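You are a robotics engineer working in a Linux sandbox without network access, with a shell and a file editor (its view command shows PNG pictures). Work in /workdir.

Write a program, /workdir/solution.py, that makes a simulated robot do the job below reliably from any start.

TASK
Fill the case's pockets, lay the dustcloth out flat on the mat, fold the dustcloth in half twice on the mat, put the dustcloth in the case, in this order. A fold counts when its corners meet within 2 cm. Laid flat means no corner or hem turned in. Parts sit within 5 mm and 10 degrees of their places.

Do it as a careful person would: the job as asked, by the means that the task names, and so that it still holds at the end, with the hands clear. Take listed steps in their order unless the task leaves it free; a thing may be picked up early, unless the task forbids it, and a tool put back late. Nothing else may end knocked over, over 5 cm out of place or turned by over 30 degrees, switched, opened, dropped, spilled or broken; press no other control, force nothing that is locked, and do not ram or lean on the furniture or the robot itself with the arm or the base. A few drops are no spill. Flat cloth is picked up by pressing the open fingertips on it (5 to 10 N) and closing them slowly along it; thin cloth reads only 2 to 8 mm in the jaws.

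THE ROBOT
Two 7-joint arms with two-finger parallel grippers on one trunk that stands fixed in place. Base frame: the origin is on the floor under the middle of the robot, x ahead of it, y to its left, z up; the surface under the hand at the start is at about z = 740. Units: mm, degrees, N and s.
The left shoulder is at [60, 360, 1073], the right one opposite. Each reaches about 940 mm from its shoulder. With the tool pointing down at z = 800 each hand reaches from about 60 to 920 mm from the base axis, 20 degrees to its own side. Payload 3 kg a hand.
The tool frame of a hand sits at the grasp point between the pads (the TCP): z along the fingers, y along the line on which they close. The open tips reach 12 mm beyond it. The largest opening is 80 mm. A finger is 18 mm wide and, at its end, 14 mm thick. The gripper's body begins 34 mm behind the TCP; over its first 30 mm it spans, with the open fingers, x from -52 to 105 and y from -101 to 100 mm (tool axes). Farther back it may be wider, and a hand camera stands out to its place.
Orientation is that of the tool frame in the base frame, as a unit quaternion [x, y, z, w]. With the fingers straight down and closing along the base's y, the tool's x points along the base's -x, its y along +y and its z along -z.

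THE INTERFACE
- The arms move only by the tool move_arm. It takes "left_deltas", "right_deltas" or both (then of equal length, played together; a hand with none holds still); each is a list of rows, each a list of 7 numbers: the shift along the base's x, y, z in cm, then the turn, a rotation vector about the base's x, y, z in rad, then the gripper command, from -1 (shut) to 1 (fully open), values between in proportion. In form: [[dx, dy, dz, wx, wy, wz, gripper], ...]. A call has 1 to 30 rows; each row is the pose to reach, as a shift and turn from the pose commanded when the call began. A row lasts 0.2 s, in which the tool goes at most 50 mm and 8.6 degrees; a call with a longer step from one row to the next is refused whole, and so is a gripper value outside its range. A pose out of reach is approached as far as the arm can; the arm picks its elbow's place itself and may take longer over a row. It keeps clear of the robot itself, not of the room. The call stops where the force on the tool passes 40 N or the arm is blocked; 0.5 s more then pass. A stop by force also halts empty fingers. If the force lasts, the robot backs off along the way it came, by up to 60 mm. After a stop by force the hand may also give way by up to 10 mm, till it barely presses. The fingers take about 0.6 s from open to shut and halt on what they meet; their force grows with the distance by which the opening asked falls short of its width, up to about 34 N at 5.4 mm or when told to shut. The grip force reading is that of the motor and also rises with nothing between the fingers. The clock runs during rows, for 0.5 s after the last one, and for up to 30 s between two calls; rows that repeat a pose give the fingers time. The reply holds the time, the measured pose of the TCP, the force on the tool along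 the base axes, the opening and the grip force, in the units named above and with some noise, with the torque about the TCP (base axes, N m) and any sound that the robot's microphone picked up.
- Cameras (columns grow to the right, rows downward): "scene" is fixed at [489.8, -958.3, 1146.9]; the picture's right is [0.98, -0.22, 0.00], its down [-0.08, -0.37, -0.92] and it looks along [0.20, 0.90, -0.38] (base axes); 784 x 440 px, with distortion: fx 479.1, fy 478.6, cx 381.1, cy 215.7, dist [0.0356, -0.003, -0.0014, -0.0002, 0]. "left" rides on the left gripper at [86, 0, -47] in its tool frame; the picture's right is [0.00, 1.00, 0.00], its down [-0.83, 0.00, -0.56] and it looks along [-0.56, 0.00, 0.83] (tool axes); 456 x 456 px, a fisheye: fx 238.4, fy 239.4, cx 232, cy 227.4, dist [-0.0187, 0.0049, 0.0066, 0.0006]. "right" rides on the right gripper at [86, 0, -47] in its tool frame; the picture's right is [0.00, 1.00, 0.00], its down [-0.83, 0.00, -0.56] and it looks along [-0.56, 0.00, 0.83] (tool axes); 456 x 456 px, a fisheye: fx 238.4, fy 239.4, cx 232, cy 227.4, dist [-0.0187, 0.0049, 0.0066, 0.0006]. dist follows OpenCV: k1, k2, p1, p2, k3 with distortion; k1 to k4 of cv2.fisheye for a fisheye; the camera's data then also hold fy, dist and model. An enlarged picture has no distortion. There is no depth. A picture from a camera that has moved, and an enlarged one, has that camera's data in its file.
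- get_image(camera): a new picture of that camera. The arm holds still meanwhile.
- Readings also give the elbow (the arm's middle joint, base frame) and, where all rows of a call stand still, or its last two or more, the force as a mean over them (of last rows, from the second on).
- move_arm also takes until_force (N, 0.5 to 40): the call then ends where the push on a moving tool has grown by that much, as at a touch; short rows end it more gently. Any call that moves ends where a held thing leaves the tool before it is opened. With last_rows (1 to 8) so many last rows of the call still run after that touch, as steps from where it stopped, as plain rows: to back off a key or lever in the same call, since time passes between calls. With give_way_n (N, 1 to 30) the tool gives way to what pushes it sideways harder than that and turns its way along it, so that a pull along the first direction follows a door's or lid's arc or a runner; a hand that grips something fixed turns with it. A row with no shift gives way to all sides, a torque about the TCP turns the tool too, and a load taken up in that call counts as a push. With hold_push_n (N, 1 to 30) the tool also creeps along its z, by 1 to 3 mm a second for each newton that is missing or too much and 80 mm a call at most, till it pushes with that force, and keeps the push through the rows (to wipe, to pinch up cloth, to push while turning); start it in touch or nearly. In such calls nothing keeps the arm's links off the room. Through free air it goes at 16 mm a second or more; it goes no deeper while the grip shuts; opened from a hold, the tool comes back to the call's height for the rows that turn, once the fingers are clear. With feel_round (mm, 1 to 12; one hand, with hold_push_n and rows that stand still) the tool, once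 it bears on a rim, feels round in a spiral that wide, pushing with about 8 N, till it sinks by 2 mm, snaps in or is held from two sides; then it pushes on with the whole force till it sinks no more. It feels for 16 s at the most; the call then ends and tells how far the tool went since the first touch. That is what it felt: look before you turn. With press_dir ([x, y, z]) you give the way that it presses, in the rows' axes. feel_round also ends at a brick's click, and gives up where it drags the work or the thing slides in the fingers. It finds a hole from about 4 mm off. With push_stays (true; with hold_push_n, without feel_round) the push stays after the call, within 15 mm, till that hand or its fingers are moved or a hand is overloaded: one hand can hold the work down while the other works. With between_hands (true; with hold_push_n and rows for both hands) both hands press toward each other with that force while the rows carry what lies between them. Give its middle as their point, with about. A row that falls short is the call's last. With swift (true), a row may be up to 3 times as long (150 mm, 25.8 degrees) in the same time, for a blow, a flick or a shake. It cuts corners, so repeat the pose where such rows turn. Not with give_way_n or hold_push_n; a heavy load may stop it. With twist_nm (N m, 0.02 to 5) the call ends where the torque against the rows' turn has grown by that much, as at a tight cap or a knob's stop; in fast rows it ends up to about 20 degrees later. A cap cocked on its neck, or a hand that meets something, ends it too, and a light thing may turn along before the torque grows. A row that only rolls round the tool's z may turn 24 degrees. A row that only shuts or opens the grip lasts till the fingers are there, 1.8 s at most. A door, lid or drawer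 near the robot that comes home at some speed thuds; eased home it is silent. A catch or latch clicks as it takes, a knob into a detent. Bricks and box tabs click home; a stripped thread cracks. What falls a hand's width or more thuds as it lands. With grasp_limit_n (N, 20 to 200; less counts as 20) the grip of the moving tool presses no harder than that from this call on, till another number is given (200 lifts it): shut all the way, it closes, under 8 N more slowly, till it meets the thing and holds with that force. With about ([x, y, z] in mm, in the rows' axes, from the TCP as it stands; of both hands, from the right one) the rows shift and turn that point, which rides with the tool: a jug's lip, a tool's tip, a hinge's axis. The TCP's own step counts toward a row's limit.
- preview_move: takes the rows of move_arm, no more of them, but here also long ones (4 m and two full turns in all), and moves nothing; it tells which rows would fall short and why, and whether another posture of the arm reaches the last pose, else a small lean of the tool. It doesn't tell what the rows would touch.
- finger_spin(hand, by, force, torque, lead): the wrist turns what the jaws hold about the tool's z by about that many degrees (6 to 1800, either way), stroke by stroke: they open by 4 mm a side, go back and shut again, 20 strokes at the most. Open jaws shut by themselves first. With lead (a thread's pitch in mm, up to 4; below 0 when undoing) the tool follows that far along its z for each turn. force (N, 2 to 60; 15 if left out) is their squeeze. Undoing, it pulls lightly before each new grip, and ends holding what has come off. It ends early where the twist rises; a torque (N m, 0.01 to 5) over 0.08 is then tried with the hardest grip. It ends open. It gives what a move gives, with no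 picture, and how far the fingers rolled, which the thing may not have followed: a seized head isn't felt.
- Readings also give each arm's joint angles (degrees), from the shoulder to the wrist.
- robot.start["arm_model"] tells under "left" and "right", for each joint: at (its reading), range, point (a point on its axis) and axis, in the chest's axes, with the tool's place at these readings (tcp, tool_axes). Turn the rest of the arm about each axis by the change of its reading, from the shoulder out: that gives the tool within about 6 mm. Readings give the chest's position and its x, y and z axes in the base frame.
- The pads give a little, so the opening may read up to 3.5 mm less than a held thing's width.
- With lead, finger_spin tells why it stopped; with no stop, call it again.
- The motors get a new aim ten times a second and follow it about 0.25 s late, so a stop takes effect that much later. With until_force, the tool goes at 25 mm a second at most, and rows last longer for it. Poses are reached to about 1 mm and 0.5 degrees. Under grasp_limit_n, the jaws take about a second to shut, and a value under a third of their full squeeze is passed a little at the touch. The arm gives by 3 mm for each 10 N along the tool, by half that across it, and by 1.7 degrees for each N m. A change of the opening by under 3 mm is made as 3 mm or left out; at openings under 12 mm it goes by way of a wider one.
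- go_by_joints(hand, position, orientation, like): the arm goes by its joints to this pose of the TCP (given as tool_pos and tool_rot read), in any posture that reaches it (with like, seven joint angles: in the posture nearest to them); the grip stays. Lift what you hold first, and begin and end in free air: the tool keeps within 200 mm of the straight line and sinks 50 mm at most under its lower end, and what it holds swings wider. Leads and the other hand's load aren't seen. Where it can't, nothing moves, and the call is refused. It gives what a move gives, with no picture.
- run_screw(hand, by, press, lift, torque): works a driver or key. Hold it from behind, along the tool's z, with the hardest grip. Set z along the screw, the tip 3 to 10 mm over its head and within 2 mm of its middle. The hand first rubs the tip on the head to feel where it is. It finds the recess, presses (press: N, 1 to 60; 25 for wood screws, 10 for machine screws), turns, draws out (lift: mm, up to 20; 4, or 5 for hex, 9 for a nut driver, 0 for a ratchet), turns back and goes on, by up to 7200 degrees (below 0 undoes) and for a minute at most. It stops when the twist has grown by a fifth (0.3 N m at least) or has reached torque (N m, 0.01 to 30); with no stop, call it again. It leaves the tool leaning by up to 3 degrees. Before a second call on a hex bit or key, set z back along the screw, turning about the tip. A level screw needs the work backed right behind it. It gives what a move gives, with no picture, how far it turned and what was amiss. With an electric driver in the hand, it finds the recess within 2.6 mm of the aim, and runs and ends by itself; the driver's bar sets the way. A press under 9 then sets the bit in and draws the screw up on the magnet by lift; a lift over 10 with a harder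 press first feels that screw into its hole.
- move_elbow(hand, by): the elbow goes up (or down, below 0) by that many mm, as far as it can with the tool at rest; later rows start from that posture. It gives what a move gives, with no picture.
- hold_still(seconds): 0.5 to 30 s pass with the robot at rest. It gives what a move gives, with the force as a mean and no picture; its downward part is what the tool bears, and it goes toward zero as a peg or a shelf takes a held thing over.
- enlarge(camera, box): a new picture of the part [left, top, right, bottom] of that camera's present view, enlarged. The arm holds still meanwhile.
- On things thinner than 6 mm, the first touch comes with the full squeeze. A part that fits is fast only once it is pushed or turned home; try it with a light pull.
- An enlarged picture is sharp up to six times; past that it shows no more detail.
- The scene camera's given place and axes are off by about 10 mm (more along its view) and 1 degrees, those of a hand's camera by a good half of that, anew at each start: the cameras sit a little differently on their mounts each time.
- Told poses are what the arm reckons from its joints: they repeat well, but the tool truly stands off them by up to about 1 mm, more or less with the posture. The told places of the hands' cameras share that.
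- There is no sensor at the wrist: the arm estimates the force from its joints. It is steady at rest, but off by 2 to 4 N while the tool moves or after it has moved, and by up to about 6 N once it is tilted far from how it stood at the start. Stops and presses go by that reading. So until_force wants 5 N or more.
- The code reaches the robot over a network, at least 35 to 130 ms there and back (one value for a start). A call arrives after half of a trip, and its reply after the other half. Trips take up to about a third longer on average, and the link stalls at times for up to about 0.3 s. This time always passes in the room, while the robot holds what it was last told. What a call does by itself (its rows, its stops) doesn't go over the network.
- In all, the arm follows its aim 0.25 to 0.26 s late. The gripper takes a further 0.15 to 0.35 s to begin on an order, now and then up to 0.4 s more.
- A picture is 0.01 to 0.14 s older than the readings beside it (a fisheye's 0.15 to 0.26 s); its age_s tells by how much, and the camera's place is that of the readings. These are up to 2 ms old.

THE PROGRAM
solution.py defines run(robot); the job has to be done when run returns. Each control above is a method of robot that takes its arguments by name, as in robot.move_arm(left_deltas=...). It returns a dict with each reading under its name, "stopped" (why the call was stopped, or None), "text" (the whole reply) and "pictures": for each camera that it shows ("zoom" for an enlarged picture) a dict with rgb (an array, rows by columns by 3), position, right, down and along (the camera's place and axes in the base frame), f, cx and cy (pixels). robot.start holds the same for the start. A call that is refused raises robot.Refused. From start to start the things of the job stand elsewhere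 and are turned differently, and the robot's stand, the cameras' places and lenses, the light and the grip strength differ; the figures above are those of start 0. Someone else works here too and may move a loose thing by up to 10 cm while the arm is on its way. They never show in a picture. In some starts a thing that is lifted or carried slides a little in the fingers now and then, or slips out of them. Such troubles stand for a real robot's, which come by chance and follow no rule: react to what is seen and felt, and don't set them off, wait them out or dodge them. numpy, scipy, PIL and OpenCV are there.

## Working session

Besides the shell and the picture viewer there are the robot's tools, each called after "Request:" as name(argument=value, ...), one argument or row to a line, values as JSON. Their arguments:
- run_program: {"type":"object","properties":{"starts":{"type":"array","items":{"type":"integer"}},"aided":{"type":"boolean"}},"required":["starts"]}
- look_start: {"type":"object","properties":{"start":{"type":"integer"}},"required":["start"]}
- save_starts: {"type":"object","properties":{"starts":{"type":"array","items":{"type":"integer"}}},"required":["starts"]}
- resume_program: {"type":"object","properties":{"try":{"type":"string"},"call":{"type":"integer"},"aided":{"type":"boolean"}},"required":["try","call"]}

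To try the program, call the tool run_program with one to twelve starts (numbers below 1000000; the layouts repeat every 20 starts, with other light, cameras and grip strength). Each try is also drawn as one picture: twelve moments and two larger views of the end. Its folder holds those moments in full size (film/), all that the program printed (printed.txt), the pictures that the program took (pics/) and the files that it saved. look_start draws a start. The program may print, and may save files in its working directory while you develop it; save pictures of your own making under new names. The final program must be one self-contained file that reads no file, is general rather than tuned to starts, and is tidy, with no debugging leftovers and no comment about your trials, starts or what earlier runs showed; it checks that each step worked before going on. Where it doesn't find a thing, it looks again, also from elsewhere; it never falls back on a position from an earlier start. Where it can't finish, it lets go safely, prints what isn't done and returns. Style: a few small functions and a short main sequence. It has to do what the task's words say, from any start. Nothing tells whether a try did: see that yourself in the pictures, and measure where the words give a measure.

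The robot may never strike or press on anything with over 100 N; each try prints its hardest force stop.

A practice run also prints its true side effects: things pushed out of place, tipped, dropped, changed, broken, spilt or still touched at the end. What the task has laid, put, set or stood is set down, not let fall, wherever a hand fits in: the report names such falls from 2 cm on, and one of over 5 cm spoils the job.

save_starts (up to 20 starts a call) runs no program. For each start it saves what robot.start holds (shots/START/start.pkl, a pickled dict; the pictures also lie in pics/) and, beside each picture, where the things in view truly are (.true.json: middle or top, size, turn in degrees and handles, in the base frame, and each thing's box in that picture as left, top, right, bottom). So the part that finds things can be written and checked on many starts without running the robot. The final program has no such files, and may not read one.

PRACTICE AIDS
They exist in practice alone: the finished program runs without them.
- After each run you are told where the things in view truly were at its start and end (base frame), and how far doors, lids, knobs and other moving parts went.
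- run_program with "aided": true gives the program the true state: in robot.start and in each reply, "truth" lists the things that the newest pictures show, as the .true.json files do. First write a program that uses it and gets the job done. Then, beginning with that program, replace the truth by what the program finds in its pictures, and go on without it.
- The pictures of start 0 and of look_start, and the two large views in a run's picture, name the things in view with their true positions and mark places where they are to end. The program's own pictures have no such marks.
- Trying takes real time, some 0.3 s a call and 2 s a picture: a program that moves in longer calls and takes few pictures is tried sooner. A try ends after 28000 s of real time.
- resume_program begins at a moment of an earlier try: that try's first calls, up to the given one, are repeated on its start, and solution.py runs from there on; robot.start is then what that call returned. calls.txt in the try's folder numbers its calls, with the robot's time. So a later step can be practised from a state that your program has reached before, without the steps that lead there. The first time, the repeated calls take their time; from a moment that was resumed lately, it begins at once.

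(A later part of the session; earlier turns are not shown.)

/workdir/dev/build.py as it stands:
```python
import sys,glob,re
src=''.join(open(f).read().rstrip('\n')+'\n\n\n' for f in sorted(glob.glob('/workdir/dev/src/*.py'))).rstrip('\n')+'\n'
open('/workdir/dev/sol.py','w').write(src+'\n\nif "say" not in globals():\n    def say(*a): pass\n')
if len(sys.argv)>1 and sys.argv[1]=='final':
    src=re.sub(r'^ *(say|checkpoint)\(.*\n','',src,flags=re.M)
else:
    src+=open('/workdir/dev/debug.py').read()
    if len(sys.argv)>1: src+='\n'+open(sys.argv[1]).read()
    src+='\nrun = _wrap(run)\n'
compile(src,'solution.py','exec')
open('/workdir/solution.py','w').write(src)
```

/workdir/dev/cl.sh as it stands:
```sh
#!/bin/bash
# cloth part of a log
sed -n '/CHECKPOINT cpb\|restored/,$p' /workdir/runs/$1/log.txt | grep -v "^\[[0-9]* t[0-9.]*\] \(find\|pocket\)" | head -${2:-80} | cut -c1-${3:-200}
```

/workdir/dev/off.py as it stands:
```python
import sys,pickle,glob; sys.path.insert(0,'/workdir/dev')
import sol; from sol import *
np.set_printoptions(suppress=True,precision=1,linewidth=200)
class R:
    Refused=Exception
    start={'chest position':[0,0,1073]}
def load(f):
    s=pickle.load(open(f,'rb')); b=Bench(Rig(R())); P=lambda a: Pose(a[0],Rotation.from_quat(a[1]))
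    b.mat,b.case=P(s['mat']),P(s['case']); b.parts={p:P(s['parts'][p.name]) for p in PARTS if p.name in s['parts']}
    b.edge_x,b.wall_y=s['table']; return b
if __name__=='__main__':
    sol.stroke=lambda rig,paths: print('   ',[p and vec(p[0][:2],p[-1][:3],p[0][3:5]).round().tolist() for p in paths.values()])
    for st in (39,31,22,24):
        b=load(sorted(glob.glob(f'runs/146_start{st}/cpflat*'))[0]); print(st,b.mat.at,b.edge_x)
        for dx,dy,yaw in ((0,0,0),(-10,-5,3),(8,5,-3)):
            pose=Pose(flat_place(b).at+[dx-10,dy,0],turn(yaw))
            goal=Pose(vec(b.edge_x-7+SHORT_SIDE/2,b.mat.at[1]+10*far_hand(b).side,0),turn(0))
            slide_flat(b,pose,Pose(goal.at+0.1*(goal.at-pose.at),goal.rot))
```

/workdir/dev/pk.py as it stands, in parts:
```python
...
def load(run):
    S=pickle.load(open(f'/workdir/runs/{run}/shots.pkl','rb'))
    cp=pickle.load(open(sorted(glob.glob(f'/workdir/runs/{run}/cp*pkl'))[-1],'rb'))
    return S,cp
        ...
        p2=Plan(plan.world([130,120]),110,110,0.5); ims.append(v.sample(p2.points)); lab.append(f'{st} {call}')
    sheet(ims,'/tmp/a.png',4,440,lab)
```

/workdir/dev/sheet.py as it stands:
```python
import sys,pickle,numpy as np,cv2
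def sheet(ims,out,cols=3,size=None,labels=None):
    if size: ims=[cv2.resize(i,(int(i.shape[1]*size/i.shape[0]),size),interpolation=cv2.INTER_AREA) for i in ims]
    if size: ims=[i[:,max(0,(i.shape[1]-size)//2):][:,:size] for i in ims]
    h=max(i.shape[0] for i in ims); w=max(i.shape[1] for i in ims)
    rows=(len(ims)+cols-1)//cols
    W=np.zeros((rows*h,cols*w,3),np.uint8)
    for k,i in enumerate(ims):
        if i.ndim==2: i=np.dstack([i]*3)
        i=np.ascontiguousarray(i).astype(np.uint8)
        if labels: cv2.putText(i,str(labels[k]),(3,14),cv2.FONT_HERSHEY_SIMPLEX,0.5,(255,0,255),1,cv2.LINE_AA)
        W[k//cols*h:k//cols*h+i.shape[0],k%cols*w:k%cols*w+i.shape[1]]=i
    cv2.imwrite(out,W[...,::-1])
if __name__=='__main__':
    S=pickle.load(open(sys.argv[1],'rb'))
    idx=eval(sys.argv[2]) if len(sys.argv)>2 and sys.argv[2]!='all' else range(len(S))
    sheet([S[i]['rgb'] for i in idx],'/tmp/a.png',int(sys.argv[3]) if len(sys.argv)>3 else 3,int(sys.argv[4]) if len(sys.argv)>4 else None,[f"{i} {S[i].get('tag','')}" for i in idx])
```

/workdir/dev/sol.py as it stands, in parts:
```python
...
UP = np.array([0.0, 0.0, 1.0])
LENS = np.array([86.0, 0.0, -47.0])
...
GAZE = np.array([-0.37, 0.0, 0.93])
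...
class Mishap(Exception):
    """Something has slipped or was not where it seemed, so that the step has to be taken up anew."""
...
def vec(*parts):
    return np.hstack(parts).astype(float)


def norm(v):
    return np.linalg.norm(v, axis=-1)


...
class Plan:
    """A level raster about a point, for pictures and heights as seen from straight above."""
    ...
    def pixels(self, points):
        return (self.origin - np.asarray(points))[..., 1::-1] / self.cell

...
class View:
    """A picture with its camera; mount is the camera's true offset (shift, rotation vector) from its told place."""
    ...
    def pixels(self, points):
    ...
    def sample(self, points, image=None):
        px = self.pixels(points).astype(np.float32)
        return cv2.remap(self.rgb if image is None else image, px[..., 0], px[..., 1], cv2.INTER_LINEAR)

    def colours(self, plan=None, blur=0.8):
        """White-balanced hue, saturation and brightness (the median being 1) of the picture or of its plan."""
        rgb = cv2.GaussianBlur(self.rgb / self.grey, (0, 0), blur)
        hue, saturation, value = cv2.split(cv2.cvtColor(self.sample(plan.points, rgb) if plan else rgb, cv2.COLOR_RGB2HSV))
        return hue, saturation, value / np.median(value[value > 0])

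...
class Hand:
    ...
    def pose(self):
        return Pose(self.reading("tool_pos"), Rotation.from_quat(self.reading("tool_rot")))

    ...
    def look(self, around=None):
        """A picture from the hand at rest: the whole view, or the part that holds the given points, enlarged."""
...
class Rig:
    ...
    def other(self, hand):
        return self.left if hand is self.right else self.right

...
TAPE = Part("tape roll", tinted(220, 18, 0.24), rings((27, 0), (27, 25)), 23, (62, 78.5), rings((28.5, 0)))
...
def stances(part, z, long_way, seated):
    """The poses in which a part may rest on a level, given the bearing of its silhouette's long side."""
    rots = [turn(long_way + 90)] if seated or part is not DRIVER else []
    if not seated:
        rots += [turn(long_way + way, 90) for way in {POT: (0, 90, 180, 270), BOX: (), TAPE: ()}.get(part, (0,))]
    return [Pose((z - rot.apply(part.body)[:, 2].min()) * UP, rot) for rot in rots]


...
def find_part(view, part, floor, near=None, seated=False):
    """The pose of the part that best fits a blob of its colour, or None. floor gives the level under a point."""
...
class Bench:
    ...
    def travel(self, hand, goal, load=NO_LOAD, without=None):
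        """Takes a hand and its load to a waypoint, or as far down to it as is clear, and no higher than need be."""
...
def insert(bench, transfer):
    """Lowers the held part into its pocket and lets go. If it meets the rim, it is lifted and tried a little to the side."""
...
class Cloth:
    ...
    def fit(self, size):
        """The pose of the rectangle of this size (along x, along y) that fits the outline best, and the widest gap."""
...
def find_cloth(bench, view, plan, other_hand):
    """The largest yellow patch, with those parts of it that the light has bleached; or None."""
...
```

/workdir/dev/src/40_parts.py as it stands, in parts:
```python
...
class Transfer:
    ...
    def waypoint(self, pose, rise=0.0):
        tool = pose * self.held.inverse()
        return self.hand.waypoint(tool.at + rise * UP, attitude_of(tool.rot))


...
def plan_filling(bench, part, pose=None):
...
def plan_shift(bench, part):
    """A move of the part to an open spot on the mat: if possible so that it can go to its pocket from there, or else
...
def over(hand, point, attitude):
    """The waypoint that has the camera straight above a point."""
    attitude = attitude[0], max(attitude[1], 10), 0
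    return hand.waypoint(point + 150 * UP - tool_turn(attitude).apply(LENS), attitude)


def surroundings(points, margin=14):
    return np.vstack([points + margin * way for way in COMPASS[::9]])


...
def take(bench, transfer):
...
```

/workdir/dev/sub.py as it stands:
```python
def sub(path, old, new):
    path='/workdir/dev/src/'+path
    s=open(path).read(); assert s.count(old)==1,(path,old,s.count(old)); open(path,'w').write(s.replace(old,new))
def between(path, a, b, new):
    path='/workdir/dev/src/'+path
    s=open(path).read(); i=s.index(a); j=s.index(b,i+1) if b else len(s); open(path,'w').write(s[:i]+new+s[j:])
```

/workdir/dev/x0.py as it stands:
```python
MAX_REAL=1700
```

```bash
cd /workdir && for s in 20 26; do echo == $s; dev/cl.sh 146_start$s 200 170 | grep -v "touch\|elbow\|corners\|\] hem" | sed 's/, \[[0-9, ]*\])$//' | cut -c1-150; done
```

```text
== 20
[177 t286.7] CHECKPOINT cpb 177
[182 t295.3] cloth [701.5 334.2 743. ] 28 ([[596, 330, 741], [684, 242, 741], [751, 238, 741], [733, 454, 741]], 0.28
[182 t295.3] flat? 110.7 [587.2 416.6 743. ] 89.2 304.0
[183 t297.2] grasp ('left', array([725., 277., 138.,   0.]))
[188 t313.8] shut 9 ('left', 0.0)
[192 t325.1] shut 9 ('left', 2.3)
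[200 t342.8] cloth [657.5 173.2 743. ] 19 ([[591, 27, 743], [704, 174, 741], [647, 300, 769], [719, 114, 765]], 0.35
[200 t342.8] tail [ 591.9   28.1 -121.1  302.     0.9] [562.   92.9 151.  251.3   0.6]
[202 t349.7] grasp ('left', array([ 608.,   55., -121.,    0.]))
[207 t364.9] shut 9 ('left', 2.3)
[216 t385.8] cloth [662.3 103.9 743. ] 32 ([[681, 346, 786], [748, 56, 768], [606, -81, 743], [647, 74, 743]], 0.32
[216 t385.8] tail [ 604.2  -79.2 -123.2  404.5    0.9] [751.   64.8  -7.7 267.6   0.7]
[216 t385.8] grasp ('right', array([ 621.,  -53., -123.,    0.]))
[221 t404.0] shut 0 ('right', 2.3)
[224 t414.2] stretch 376.4 444.6 2.3 2.3
[233 t430.6] cloth [633.9 -79.7 743. ] 37 ([[632, 171, 744], [761, -62, 748], [571, -281, 742], [711, -16, 744]], 0.43
[233 t430.6] flat? 130.8 [526.7 -58.3 743. ] 50.1 19.0
[233 t430.6] grasp ('left', array([576.,  66.,  58.,   0.])) ('right', array([ 559., -259.,  -17.,    0.]))
   [stop] 237 stopped in row 14 (left hand): the held thing left the tool; the comma [0.3, -0.9, 1.5] [2.1, 0.7, -0.2]
[239 t446.5] shut 9 ('left', 2.1) ('right', 0.0)
[243 t457.6] shut 9 ('right', 0.0)
[247 t467.3] shut 9 ('right', 0.0)
[247 t467.3] mishap the cloth would not be pinched
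[254 t478.8] cloth [618.1 -70.7 743. ] 50 ([[622, 178, 758], [761, -62, 749], [567, -274, 741], [711, -16, 744]], 0.5
[254 t478.8] flat? 145.8 [542.4 -49.9 743. ] 49.3 33.0
[255 t482.5] grasp ('left', array([730., -64.,   2.,  12.]))
[260 t496.6] shut 9 ('left', 0.0)
[264 t506.1] shut 9 ('left', 1.6)
[272 t524.7] cloth [699.7  91.8 743. ] 30 ([[648, 1, 744], [679, 346, 759], [628, 102, 753], [717, -94, 743]], 0.54
[272 t524.7] tail [716.1 -95.  -78.4 417.8   0.5] [ 726.3  -75.  -109.8  399.3    0.5]
[272 t524.7] grasp ('right', array([710., -65., -78.,   0.]))
   [stop] 276 stopped in row 9 (right hand): the held thing left the tool; the comma [-0.9, -0.9, -1.1] [1.5, 0.7, 1.1]
[278 t546.4] shut 9 ('right', 0.0)
[282 t556.0] shut 9 ('right', 9.4)
[285 t565.6] stretch 382.8 440.7 1.4 9.4
[294 t581.5] cloth [650.8 -20.2 743. ] 52 ([[780, -84, 743], [595, 215, 741], [772, 18, 743], [584, -231, 746]], 0.5
[294 t581.5] flat? 145.9 [585.4   1.7 743. ] 44.3 52.3
[294 t581.5] grasp ('left', array([741.,  31.,  47.,   0.])) ('right', array([ 583., -204., -105.,    0.]))
[299 t596.6] shut 9 ('left', 2.1)
[302 t610.7] shut 0 ('right', 2.3)
[305 t619.0] stretch 282.8 319.8 2.1 2.3
[311 t632.6] cloth [762.2 -16.  743. ] 56 ([[622, -213, 744], [591, 143, 745], [857, 138, 743], [877, -197, 745]], 0.85
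[311 t632.6] flat? 146.3 [799.8 -35.  743. ] 87.2 -8.2
[312 t636.4] grasp ('left', array([616., 117., 133.,   0.]))
[317 t654.9] shut 9 ('left', 1.8)
[325 t672.2] cloth [655.1 104.3 743. ] 43 ([[690, 44, 743], [670, 347, 780], [679, 117, 743], [599, -86, 746]], 0.5
[325 t672.2] tail [ 598.4  -85.6 -104.4  411.9    1. ] [665.6 -36.6  -9.8 356.6   0.4]
[325 t672.2] grasp ('right', array([ 606.,  -56., -104.,    0.]))
[330 t691.5] shut 9 ('right', 2.1)
[333 t700.9] stretch 382.3 433.1 1.8 2.1
[342 t716.9] cloth [650.7  -7.5 743. ] 51 ([[777, -56, 743], [582, 215, 760], [778, 12, 743], [569, -226, 748]], 0.5
[342 t716.9] flat? 145.8 [579.  -26.2 743. ] -51.9 63.7
[342 t716.9] grasp ('left', array([748.,  28.,  43.,   0.])) ('right', array([ 577., -200., -108.,    0.]))
[347 t732.7] shut 9 ('left', 1.8)
[350 t740.6] shut 0 ('right', 2.3)
[353 t749.2] stretch 285.0 316.8 1.8 2.3
[359 t763.1] cloth [728.5 -26.7 743. ] 88 ([[615, -209, 743], [592, 145, 749], [852, 139, 743], [872, -191, 758]], 0.85
[359 t763.1] flat? 35.7 [717.3 -28.4 743. ] 2.0 -7.6
[359 t763.1] grasp ('left', array([623., 136.,  91.,   0.])) ('right', array([ 645., -194.,  -85.,    0.]))
[364 t779.3] shut 9 ('left', 1.8) ('right', 1.8)
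[367 t786.3] stretch 331.8 337.5 1.8 1.8
[373 t801.0] cloth [633.  -33.4 743. ] 71 ([[526, -204, 657], [524, 142, 652], [736, 139, 743], [733, -211, 753]], 0.73
[373 t801.0] stroke [731. 127. 869. 137.   0.  22.] [ 727. -207.  868. -200.  -40.   22.]
[379 t816.3] cloth [717.4 -29.8 743. ] 102 ([[579, -209, 743], [567, 144, 744], [866, 149, 743], [873, -204, 743]], 1.0
[379 t816.3] flat? 15.4 [717.3 -29.2 743. ] 1.2 -2.0
[379 t816.3] grasp ('left', array([599., 132.,  89.,   0.])) ('right', array([ 632., -200.,  -87.,    0.]))
[384 t835.2] shut 9 ('left', 2.3) ('right', 2.1)
[387 t842.2] stretch 334.1 336.3 2.1 2.1
[393 t856.6] cloth [624.3 -38.6 743. ] 66 ([[522, -196, 629], [518, 140, 651], [732, 128, 743], [706, -226, 743]], 0.68
[393 t856.6] stroke [727. 115. 869. 138.   0.  22.] [ 700. -205.  868. -187.  -40.   22.]
[399 t872.4] cloth [684.7 -71.2 743. ] 37 ([[578, -212, 743], [567, 140, 744], [865, 148, 743], [872, -207, 743]], 1.0
[399 t872.4] flat? 121.9 [561.6 -60.1 743. ] -86.4 -19.0
[400 t876.2] grasp ('left', array([ 608., -182., -138.,    0.]))
[405 t896.8] shut 9 ('left', 2.3)
[414 t917.1] cloth [658.8  98.3 743. ] 44 ([[661, 353, 765], [621, 29, 742], [673, -98, 743], [686, 137, 743]], 0.44
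[414 t917.1] tail [672.9 -98.  -96.  417.5   1. ] [738.  -43.5 -24.1 369.3   0.7]
[414 t917.1] grasp ('right', array([676., -67., -96.,   0.]))
[419 t936.0] shut 9 ('right', 2.5)
[422 t944.6] stretch 387.1 422.9 2.3 2.5
[431 t960.9] cloth [658.3 -44.6 743. ] 40 ([[584, 205, 745], [781, -63, 756], [579, -256, 747], [774, 13, 748]], 0.49
[431 t960.9] flat? 136.2 [553.1 -66.6 743. ] -50.4 -6.0
== 26
[177 t281.7] CHECKPOINT cpb 177
[182 t291.0] cloth [700.4 330.1 743. ] 21 ([[623, 350, 741], [699, 256, 742], [743, 237, 741], [730, 416, 741]], 0.2
[182 t291.0] flat? 101.9 [844.4 370.3 743. ] -35.9 283.0
[183 t293.0] grasp ('left', array([734., 269., -78.,   0.]))
[189 t316.9] shut 9 ('left', 2.4)
[198 t339.3] cloth [664.9 119.9 743. ] 34 ([[733, -59, 743], [620, 105, 746], [656, 346, 783], [657, 39, 742]], 0.32
[198 t339.3] tail [726.8 -60.  -36.2 383.9   0.8] [ 583.1   25.9 -157.7  306.4   -0. ]
[200 t346.1] grasp ('left', array([702., -42., -36.,   0.]))
   [stop] 204 stopped in row 13 (left hand): the held thing left the tool; the comma [-1.5, -0.7, 1.1] [0.1, -0.4, -1.8]
[206 t363.6] shut 0 ('left', 2.4)
[215 t384.5] cloth [658.6 138.5 743. ] 36 ([[669, 348, 775], [723, 23, 746], [620, -52, 745], [695, 104, 743]], 0.33
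[215 t384.5] tail [ 616.   -45.3 -112.8  369.     0.7] [721.2  24.8 -14.6 299.3   0.8]
[217 t391.3] grasp ('left', array([ 628.,  -17., -113.,    0.]))
[222 t410.5] shut 0 ('left', 2.6)
[231 t431.6] cloth [672.7 116.4 743. ] 34 ([[659, -89, 748], [594, 85, 745], [661, 352, 777], [657, 26, 753]], 0.33
[231 t431.6] tail [656.5 -86.5 -85.  406.5   0.5] [748.    4.6 -26.1 324.6   0. ]
[231 t431.6] grasp ('right', array([654., -56., -85.,   0.]))
[236 t447.3] shut 0 ('right', 3.2)
[239 t457.2] stretch 375.6 432.7 2.6 3.2
[248 t474.1] cloth [614.4 -27.2 743. ] 37 ([[585, -262, 745], [727, -12, 743], [600, 203, 741], [699, -82, 743]], 0.37
[248 t474.1] flat? 128.9 [517.3   3.  743. ] 43.2 39.9
[249 t477.9] grasp ('left', array([695., -10.,  -4.,   0.]))
   [stop] 253 stopped in row 12 (left hand): the held thing left the tool; the comma [-1.1, -1.0, 1.2] [1.5, -2.1, -3.3]
[255 t498.9] shut 9 ('left', 2.2)
[263 t517.9] cloth [678.3 111.1 743. ] 53 ([[662, 66, 743], [664, 346, 787], [718, 121, 744], [692, -82, 753]], 0.49
[263 t517.9] tail [691.2 -82.  -92.3 402.4   0.9] [783.8   5.8 -14.8 334.    0.1]
[263 t517.9] grasp ('right', array([692., -51., -92.,   0.]))
   [stop] 267 stopped in row 7 (right hand): the held thing left the tool; the comma [-1.1, -0.7, -1.1] [1.2, -1.5, -1.0]
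   [stop] 268 stopped in row 4 (right hand): the held thing left the tool; the comma [-1.2, -0.6, -0.9] [0.5, -1.8, -0.4]
   [stop] 269 stopped in row 7 (right hand): the held thing left the tool; the comma [-1.2, -0.5, -0.8] [1.5, -1.5, -0.7]
   [stop] 270 stopped in row 6 (right hand): the held thing left the tool; the comma [-1.2, -0.5, -0.7] [2.5, -0.2, -0.6]
[272 t540.7] shut 9 ('right', 0.0)
   [stop] 275 stopped in row 5 (right hand): the held thing left the tool; the comma [-1.2, -0.4, -0.3] [-2.1, -0.4, 1.4]
   [stop] 276 stopped in row 10 (right hand): the held thing left the tool; the comm [-1.3, -0.4, 0.0] [1.6, -0.6, -1.5]
[278 t555.2] shut 9 ('right', 0.0)
[282 t571.6] shut 9 ('right', 2.8)
[285 t581.8] stretch 362.1 424.2 2.2 3.0
[294 t598.6] cloth [645.8 -32.3 743. ] 47 ([[766, -76, 754], [602, 196, 760], [770, -7, 743], [566, -236, 745]], 0.46
[294 t598.6] flat? 146.0 [568.5  -8.5 743. ] 43.2 41.4
[294 t598.6] grasp ('left', array([599., 171., 100.,   0.])) ('right', array([736., -86., -54.,   0.]))
[299 t616.9] shut 9 ('right', 2.4)
[302 t629.7] shut 0 ('left', 2.2)
   [stop] 304 stopped in row 16 (right hand): the held thing left the tool; the comm [0.0, 0.5, 0.3] [1.6, -1.0, -2.1]
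[304 t637.5] mishap stopped in row 16 (right hand): the held thing left the tool; the commanded pose is now the measured one
[312 t655.0] cloth [656.    0.2 743. ] 28 ([[666, 80, 753], [599, -11, 746], [741, 56, 748], [575, 20, 743]], 0.27
[312 t655.0] flat? 120.2 [557.2 -88.9 743. ] -12.5 18.0
[313 t658.7] grasp ('left', array([683.,  68.,  80.,   0.]))
[318 t671.7] shut 9 ('left', 2.2)
[326 t690.8] cloth [651.9 105.1 743. ] 44 ([[670, 327, 785], [618, 11, 746], [607, -82, 743], [672, 135, 743]], 0.42
[326 t690.8] tail [ 603.5  -79.5 -108.4  403.4    1. ] [737.9 -11.1 -23.9 336.6   0.7]
[326 t690.8] grasp ('right', array([ 613.,  -50., -108.,    0.]))
[331 t707.2] shut 9 ('right', 2.2)
[334 t716.7] stretch 372.9 419.6 2.2 2.4
[343 t733.4] cloth [639.6 -33.1 743. ] 55 ([[619, 202, 747], [789, -72, 751], [591, -256, 743], [697, 25, 750]], 0.54
[343 t733.4] flat? 137.4 [591.6 -16.9 743. ] 38.2 44.4
[343 t733.4] grasp ('left', array([606., 175.,  69.,   0.])) ('right', array([759., -83., -52.,   0.]))
   [stop] 347 stopped in row 7 (right hand): the held thing left the tool; the comma [-0.2, -0.7, 1.7] [-0.2, -1.1, -0.4]
   [stop] 348 stopped in row 9 (right hand): the held thing left the tool; the comma [-0.3, -0.2, 1.3] [1.0, 0.4, -2.5]
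[350 t757.3] shut 9 ('left', 2.8) ('right', 2.4)
[353 t765.2] stretch 297.9 314.8 2.8 2.2
[359 t779.0] cloth [731.1 -37.9 743. ] 86 ([[854, 147, 758], [868, -184, 743], [594, -208, 743], [621, 140, 743]], 0.84
[359 t779.0] flat? 40.6 [729.  -29.5 743. ] 3.4 -4.1
[359 t779.0] grasp ('left', array([651., 123.,  78.,   0.])) ('right', array([ 627., -198.,  -92.,    0.]))
   [stop] 363 stopped in row 9 (right hand): the held thing left the tool; the comma [-1.5, -2.8, 0.9] [-1.1, -0.6, 1.1]
[365 t798.6] shut 9 ('left', 2.0) ('right', 2.0)
[368 t806.2] stretch 321.1 335.9 2.0 2.0
[374 t820.9] cloth [631.8 -20.7 743. ] 70 ([[726, 148, 758], [733, -186, 750], [531, -200, 659], [535, 143, 655]], 0.73
[374 t820.9] stroke [726. 142. 869. 134.   0.  22.] [ 728. -180.  868. -196.  -40.   22.]
[380 t836.5] cloth [714.4 -32.8 743. ] 101 ([[864, 145, 754], [869, -201, 748], [575, -213, 743], [568, 139, 743]], 0.98
[380 t836.5] flat? 12.0 [715.5 -32.  743. ] 1.1 -3.0
[380 t836.5] grasp ('left', array([599., 127.,  89.,   0.])) ('right', array([ 608., -202.,  -87.,    0.]))
[385 t857.4] shut 9 ('left', 2.2) ('right', 2.4)
   [stop] 387 stopped in row 11 (right hand): the held thing left the tool; the comm [-2.3, -0.4, -0.1] [1.7, -0.8, -3.2]
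[387 t864.2] mishap stopped in row 11 (right hand): the held thing left the tool; the commanded pose is now the measured one
[395 t881.6] cloth [756.4  11.1 743. ] 29 ([[800, 69, 764], [819, -7, 743], [808, 101, 743], [615, -37, 743]], 0.27
[395 t881.6] flat? 118.9 [825. -93. 743.] 37.3 -33.5
[396 t885.3] grasp ('left', array([754.,  74., 146.,   0.]))
[401 t908.5] shut 9 ('left', 2.8)
[409 t926.2] cloth [657.1 212.3 743. ] 29 ([[669, 294, 817], [694, 156, 743], [691, 281, 757], [619, 60, 743]], 0.26
[409 t926.2] tail [616.5  62.  -89.9 263.6   0.9] [662.3 105.3 -32.7 215.1  -0.4]
[411 t933.0] grasp ('left', array([ 616.,   93., -110.,    0.]))
   [stop] 415 stopped in row 11 (left hand): the held thing left the tool; the comma [0.5, -2.1, 1.5] [2.8, -0.3, -2.5]
[417 t952.6] shut 9 ('left', 2.0)
[426 t974.0] cloth [646.6 114.3 743. ] 45 ([[719, 119, 743], [591, -75, 747], [716, 39, 746], [670, 330, 788]], 0.42
[426 t974.0] tail [ 589.9  -75.  -101.8  402.7    0.9] [728.6  39.6 -22.2 286.2   0.2]
[426 t974.0] grasp ('right', array([ 596.,  -45., -102.,    0.]))
[431 t993.6] shut 9 ('right', 2.4)
   [stop] 433 stopped in row 22 (right hand): the held thing left the tool; the comm [-0.6, 0.0, 0.4] [2.6, -0.5, -0.4]
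[433 t1003.7] mishap stopped in row 22 (right hand): the held thing left the tool; the commanded pose is now the measured one
[442 t1024.0] cloth [781.6  17.8 743. ] 27 ([[831, 78, 794], [808, -28, 746], [890, 77, 743], [606, -32, 753]], 0.26
[442 t1024.0] flat? 111.1 [685.3 106.1 743. ] -82.5 -31.0
[443 t1028.0] grasp ('left', array([ 636.,  -40., -171.,    0.]))
real 1702 cpu 32
```

```bash
cd /workdir && cat dev/pk.py | head -30; cat > dev/seg.py <<'EOF'
import sys,pickle,glob; sys.path.insert(0,'/workdir/dev')
from off import *
def shots(run):
    b=load(sorted(glob.glob(f'/workdir/runs/{run}/cpb*'))[0]); s=pickle.load(open(sorted(glob.glob(f'/workdir/runs/{run}/cpb*'))[0],'rb'))
    S=pickle.load(open(f'/workdir/runs/{run}/shots.pkl','rb')); prev=None
    for p in S:
        if p['call']>s['call'] and prev is not None and prev['call']==p['call']-1 and p['cam'] in('left','right'):
            yield b,s,prev,p
        prev=p
def seen(b,s,p,spot=None):
    b.rig.readings=p['read']; hand=getattr(b.rig,p['cam']); v=View(p,p['mount'],s['hands'][p['cam']][1])
    g=hand.pose(LENS+380*GAZE); plan=Plan(vec(g[:2],743),290,380,1.0)
    return v,plan,sol.find_cloth(b,v,plan,b.rig.other(hand))
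def draw(v,c,label,size=400):
    im=v.rgb.copy()
    if c: cv2.polylines(im,[v.pixels(c.outline).round().astype(np.int32)],True,(255,0,0),1)
    im=cv2.resize(im,(size,size)); cv2.putText(im,label,(4,14),0,0.5,(255,0,255),1); return im
def sheet(ims,cols,path='/tmp/a.png'):
    ims=ims+[0*ims[0]]*(-len(ims)%cols)
    cv2.imwrite(path,np.vstack([np.hstack(ims[i:i+cols]) for i in range(0,len(ims),cols)])[...,::-1])
if __name__=='__main__':
    ims=[]; want=set(map(int,sys.argv[2].split(',')))
    for b,s,a,p in shots(sys.argv[1]):
        if p['call'] in want:
            for q in a,p:
                v,plan,c=seen(b,s,q); ims.append(draw(v,c,f"{q['call']} {c and round(c.area/1025)}"))
    sheet(ims,4)
EOF
python3 dev/seg.py 146_start20 200,233,311,379,399,431
```

```text
import pickle,sys; sys.path.insert(0,'/workdir/dev')
from sol import *
from sheet import sheet
import glob
def load(run):
    S=pickle.load(open(f'/workdir/runs/{run}/shots.pkl','rb'))
    cp=pickle.load(open(sorted(glob.glob(f'/workdir/runs/{run}/cp*pkl'))[-1],'rb'))
    return S,cp
def cloth_of(s,cp,half=(120,130),cell=1.0):
    cam=s['cam']; v=View(s,s['mount'],cp['hands'][cam][1])
    t=[t for t in s['truth'] if t['name']=='dustcloth'][0]
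    c=v.on_level([v.rgb.shape[1::-1]]*np.array(0.5),743)[0]
    plan=Plan(c,*half,cell)
    yellow=cloth_yellow(*v.colours(plan))
    return v,plan,Cloth(v,plan,max(blobs(yellow,5000),key=cv2.contourArea)),np.array(t['own_corners'])
if __name__=='__main__':
    ims=[];lab=[]
    for st,call in [(1,298),(1,468),(7,358),(7,518),(8,367),(9,387),(10,436),(11,369),(12,355),(18,375)]:
        S,cp=load(f'123_start{st}'); s=[s for s in S if s['call']==call][0]
        v,plan,cl,tc=cloth_of(s,cp)
        pose,gap=cl.fit(PACKET_SIZE); o=pose.inverse()(cl.outline)
        mid=o[(np.abs(o[:,1])<25)&(o[:,0]<0)]
        print(st,call,pose.at.round(1),'crease',mid[:,0].mean().round(1),pose(mid.mean(0)).round(1),tc.astype(int).tolist())
        p2=Plan(plan.world([130,120]),110,110,0.5); ims.append(v.sample(p2.points)); lab.append(f'{st} {call}')
    sheet(ims,'/tmp/a.png',4,440,lab)
```

View /tmp/a.png

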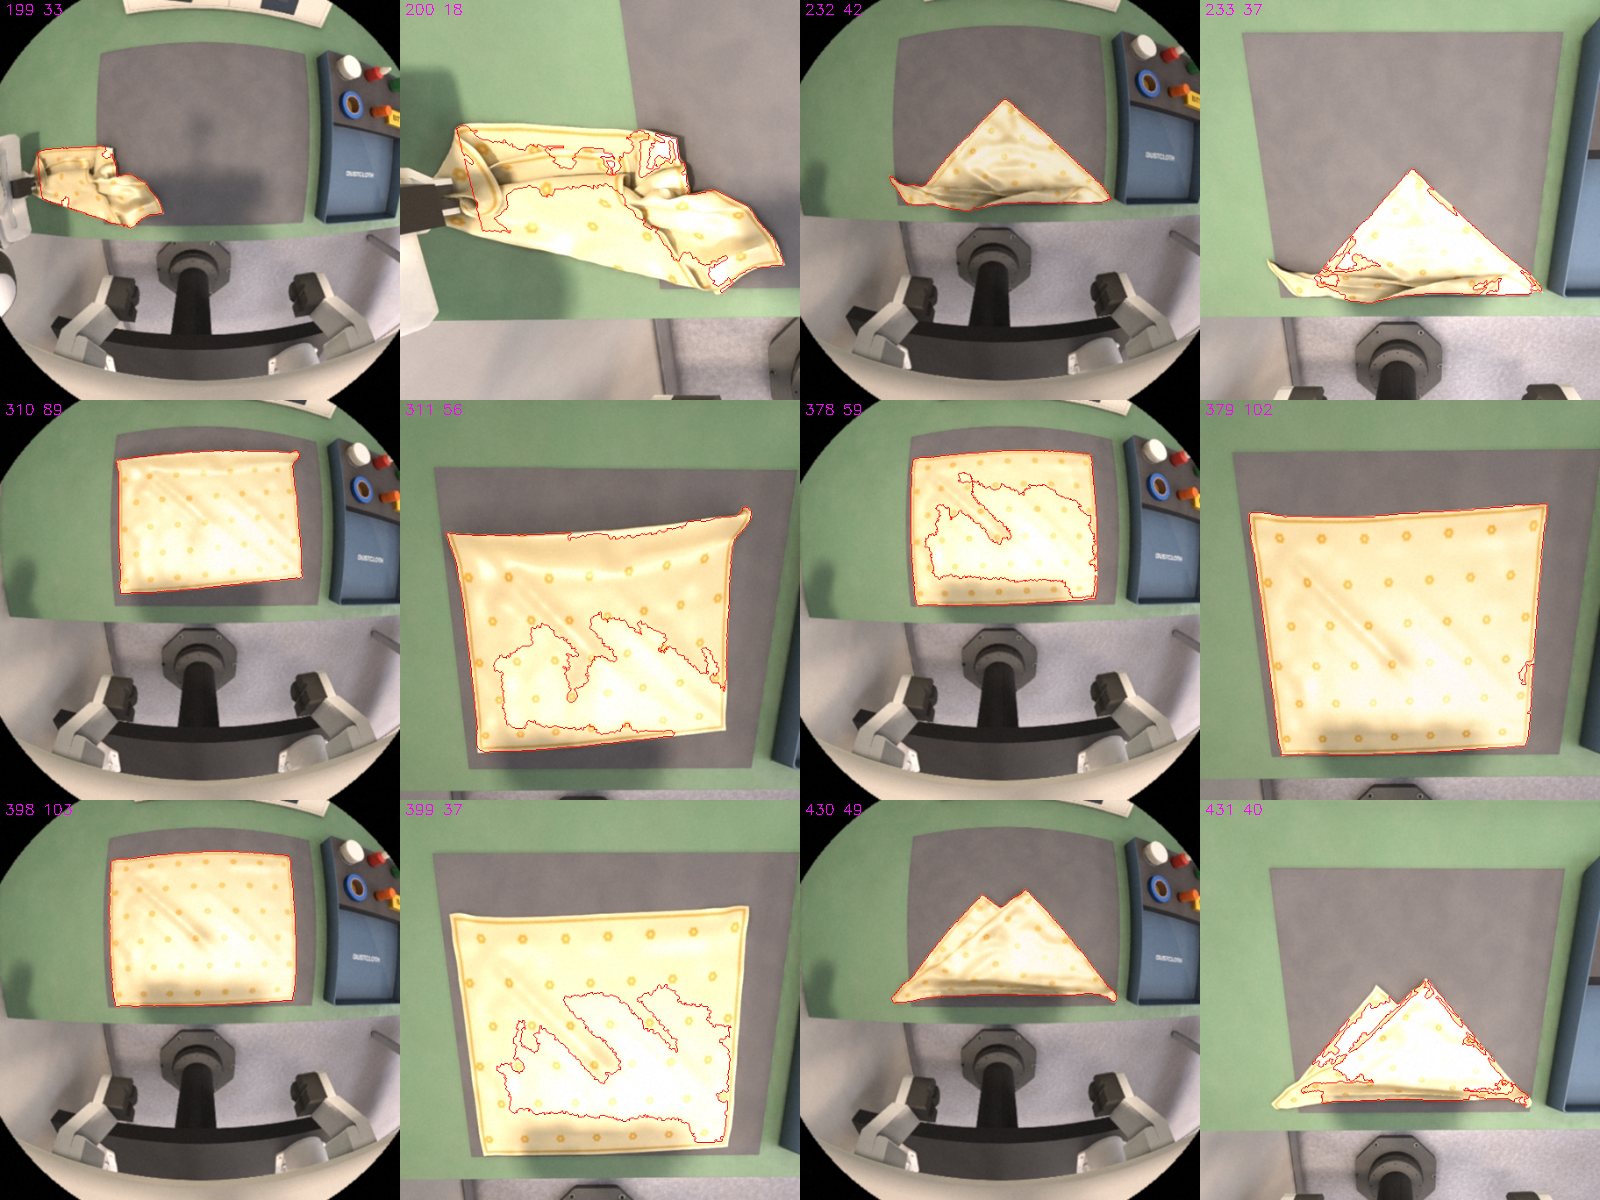

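```bash
cd /workdir && cp dev/sol.py dev/sol_old.py && python3 - <<'EOF'
import sys; sys.path.insert(0,'dev')
from sub import *
sub('10_core.py','rgb = cv2.GaussianBlur(self.rgb / self.grey, (0, 0), blur)','rgb = cv2.GaussianBlur(np.minimum(self.rgb / self.grey, 255 / self.grey.max()), (0, 0), blur)')
sub('20_things.py','BOX: (), TAPE: ()}','BOX: (), TAPE: (0, 90)}')
EOF
python3 dev/build.py dev/x0.py; cat > dev/segall.py <<'EOF'
from seg import *
import sol_old
ims=[]
for run in sys.argv[1:]:
    out=[]
    for b,s,a,p in shots(run):
        t=[t for t in p['truth'] or [] if t['name']=='dustcloth']
        if not t or 'box' in str(p['tag']): continue
        v,plan,c=seen(b,s,p)
        if c is None: continue
        d=round(c.area/1025-100*t[0]['lies_open']); out.append(d)
        if abs(d)>5 and len(ims)<24: ims.append(draw(v,c,f"{run[4:]} {p['call']} {d}",320))
    print(run,out)
if ims: sheet(ims,5)
EOF
time python3 dev/segall.py $(cd runs; ls -d 146_start* | grep -v 32)
```

```text
146_start20 [1, -1, 0, -1, 0, 3, 2, 4, 5, 1, 3, -2, 2, -2, 3, 0, 0, 1, 0]
146_start22 [1, 1, 1, 0, -1, 0, 2, 0, 2, 2, -2, 3, 3, -1, 3, 3, 3, -2, 3, 3]
146_start23 [1, 2, 1, 1, 5, 0, 0, 3, -2, 4, 4, 4, 4, 4, 4, 4]
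146_start24 [0, 2, 2, 2, 2, -2, 4, 3, 4, 3, 3]
146_start25 [1, 0, 0, 0, 2, -3, 2, 2, 2, -1, 3, 3, 3]
146_start26 [1, 2, 3, 1, 0, 4, 1, 1, 2, 1, 2, -3, 3, 2, 3, 3, 1]
146_start31 [0, 5, 1, 1, 3, -2, 2, 2, 2, 2, 2]
146_start33 [1, 2, 0, 0, 3, -2, 4, -1, 5, 5, 5, 5, 5]
146_start34 [0, 2, 4, 0, 2, -3, 3, -3, 3, 3, 3, 3, 3]
146_start36 [0, 2, 0, 0, 4, -3, 2, 2, 2, 2, 2]
146_start39 [1, 2, 0, 1, 0, 2, -3, 3, 3, 3, 3, 3]
real	0m19.563s
user	0m20.144s
sys	0m1.342s
```

View /tmp/a.png

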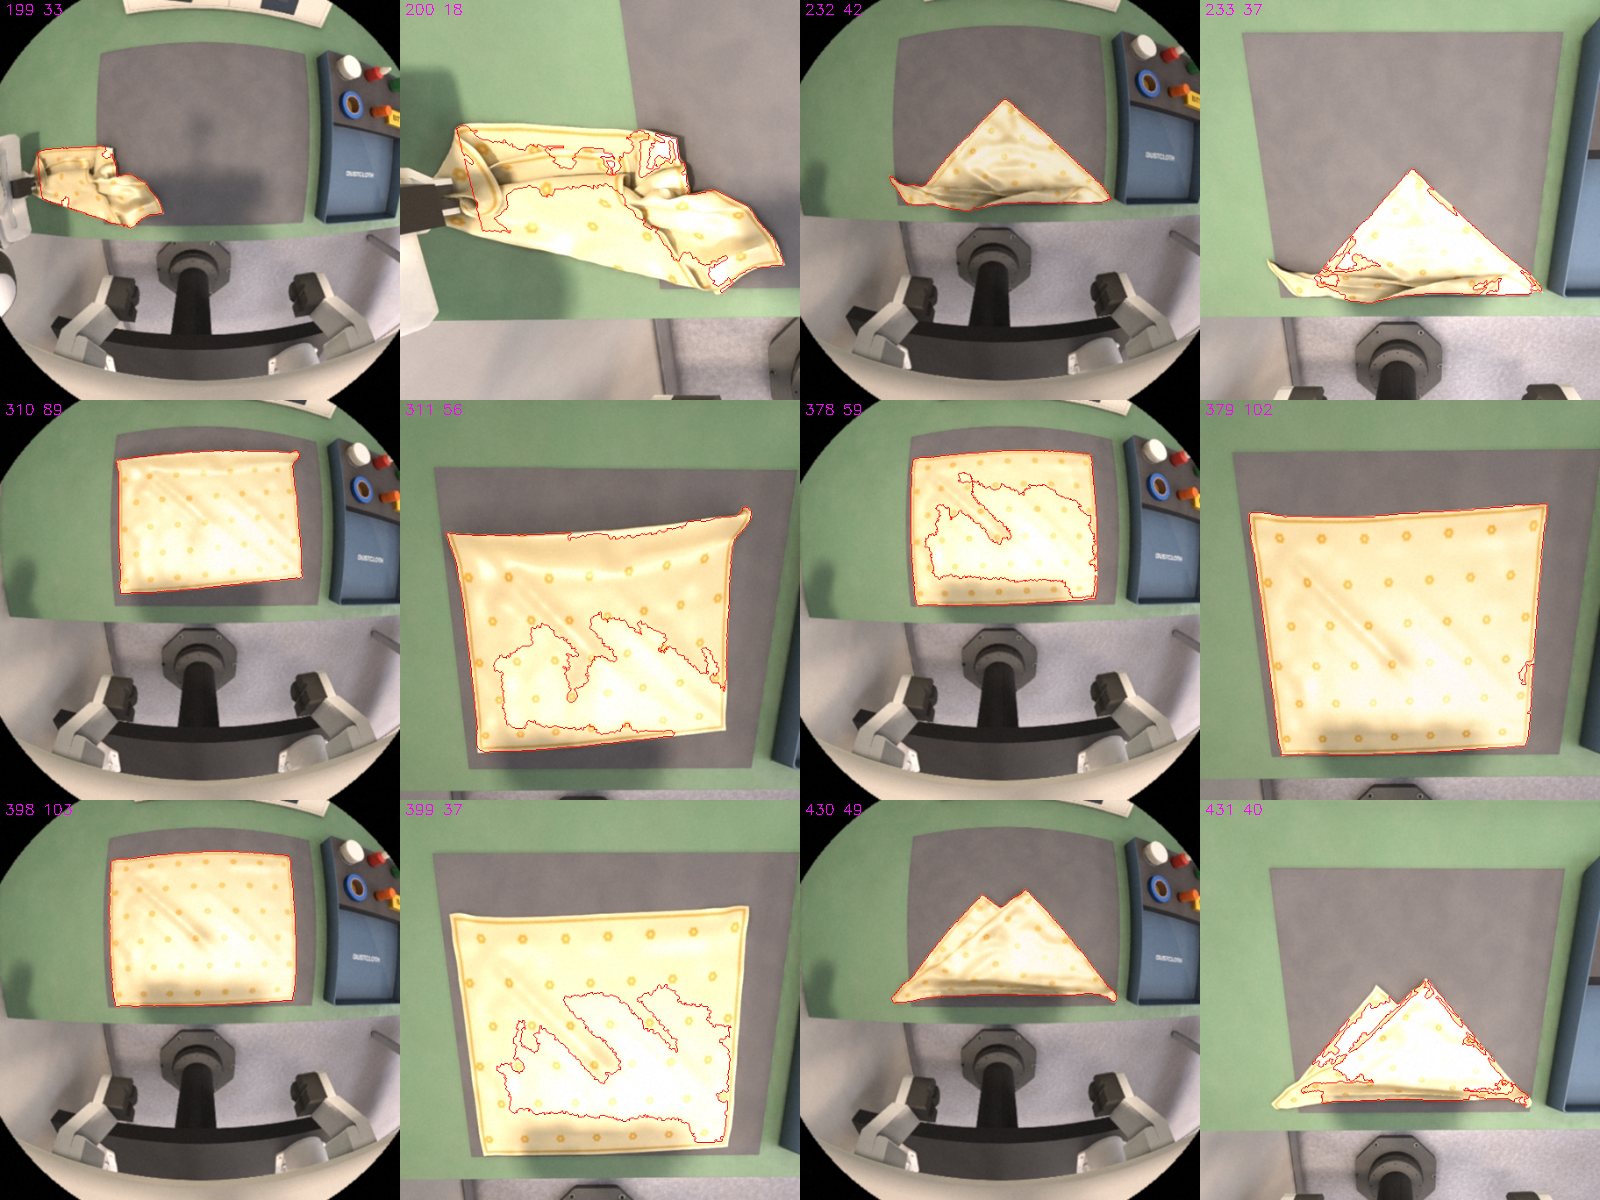

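```bash
cd /workdir && python3 - <<'EOF'
import sys; sys.path.insert(0,'dev')
from sub import *
between('40_parts.py','''    part, hand = transfer.part, transfer.hand
    pose = bench.parts[part]
    middle''','def take(','''    part, hand = transfer.part, transfer.hand
    attitude = transfer.waypoint(bench.parts[part])[3:6]
    for _ in range(2):
        pose = bench.parts[part]
        middle = pose(part.shape.mean(0))
        bench.travel(hand, over(hand, middle, attitude))
        bench.parts[part] = seen = find_part(hand.look(surroundings(pose(part.body))), part, bench.floor, middle) or pose
        if seen is not pose and norm((seen(part.shape.mean(0)) - middle)[:2]) < 14:
            anew = transfer.fills and plan_filling(bench, part) or plan_shift(bench, part)
            if anew and anew.hand is hand:
                return anew
            break
    raise Mishap(f"the {part.name} is not where it seemed")


''')
EOF
python3 dev/build.py dev/x0.py; cat > dev/flats.py <<'EOF'
from seg import *
import re
ims=[]
for run in sys.argv[1:]:
    cps=sorted(int(re.findall(r'_(\d+).pkl',f)[0]) for f in glob.glob(f'/workdir/runs/{run}/cpflat*'))[:1]
    for b,s,a,p in shots(run):
        if p['call']+1 in cps:
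            v,plan,c=seen(b,s,p); t=[t for t in p['truth'] or [] if t['name']=='dustcloth']
            pose,gap=c.fit((293,350)); q=Plan(pose.at,185,205,0.8); im=v.sample(q.points)
            if t:
                for k in t[0]['own_corners']: cv2.circle(im,q.pixels(k).round().astype(int).tolist(),3,(255,0,0),1)
            cv2.putText(im,f"{run} {p['call']} {gap:.0f} {t and t[0]['lies_open']}",(4,14),0,0.5,(255,0,255),1); ims.append(cv2.resize(im,(460,415)))
sheet(ims,3)
EOF
python3 dev/flats.py $(cd runs; ls -d 146_start* | grep -v "32\|20\|26")
cat > dev/tapef.py <<'EOF'
from seg import *
sol.say=lambda *a: print('   ',*[np.round(x,1) if isinstance(x,(np.ndarray,float)) else x for x in a])
for run,calls in (('146_start32',(47,197,219,222,231,234,238,241)),):
    f=glob.glob(f'runs/{run}/cpa*')[0]; b=load(f); s=pickle.load(open(f,'rb'))
    for p in pickle.load(open(f'runs/{run}/shots.pkl','rb')):
        if p['call'] in calls:
            v=View(p,p['mount'],s['hands'][p['cam']][1]); pose=find_part(v,TAPE,b.floor)
            print(p['call'],pose and (pose(TAPE.shape.mean(0)),pose.rot.apply(UP)),[(t['centre']) for t in p['truth'] if t['name']=='tape roll'])
EOF
python3 dev/tapef.py
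```

```text
    find tape roll 15 0.4 [849.5  39.5 742. ] -95.0 True
47 (array([849.5,  39.5, 754.5]), array([0., 0., 1.])) [[849.0, 38.0, 754.0]]
    find tape roll 9 0.2 [848.7  38.9 742. ] 150.2 True
197 (array([848.7,  38.9, 754.5]), array([0., 0., 1.])) [[849.0, 38.0, 754.0]]
    find tape roll 12 0.5 [684.3 -17.3 742. ] 129.9 True
219 (array([684.3, -17.3, 754.5]), array([0., 0., 1.])) [[685.0, -19.0, 754.0]]
    find tape roll 6 0.1 [684.7 -18.5 742. ] 159.9 True
222 (array([684.7, -18.5, 754.5]), array([0., 0., 1.])) [[685.0, -19.0, 754.0]]
    find tape roll 9 1.0 [ 710.9 -250.   744. ] 170.0 True
231 (array([ 710.9, -250. ,  756.5]), array([0., 0., 1.])) [[713.0, -237.0, 771.0]]
    find tape roll 12 0.6 [ 715.8 -224.3  771. ] -123.7 False
234 (array([ 712.8, -236.5,  771. ]), array([-0.2, -1. ,  0. ])) [[713.0, -237.0, 771.0]]
    find tape roll 12 0.8 [ 711.  -250.7  744. ] 179.8 True
238 (array([ 711. , -250.7,  756.5]), array([0., 0., 1.])) [[713.0, -237.0, 771.0]]
    find tape roll 12 0.6 [ 715.7 -224.9  771. ] -104.0 False
241 (array([ 712.7, -237. ,  771. ]), array([-0.2, -1. ,  0. ])) [[713.0, -237.0, 771.0]]
```

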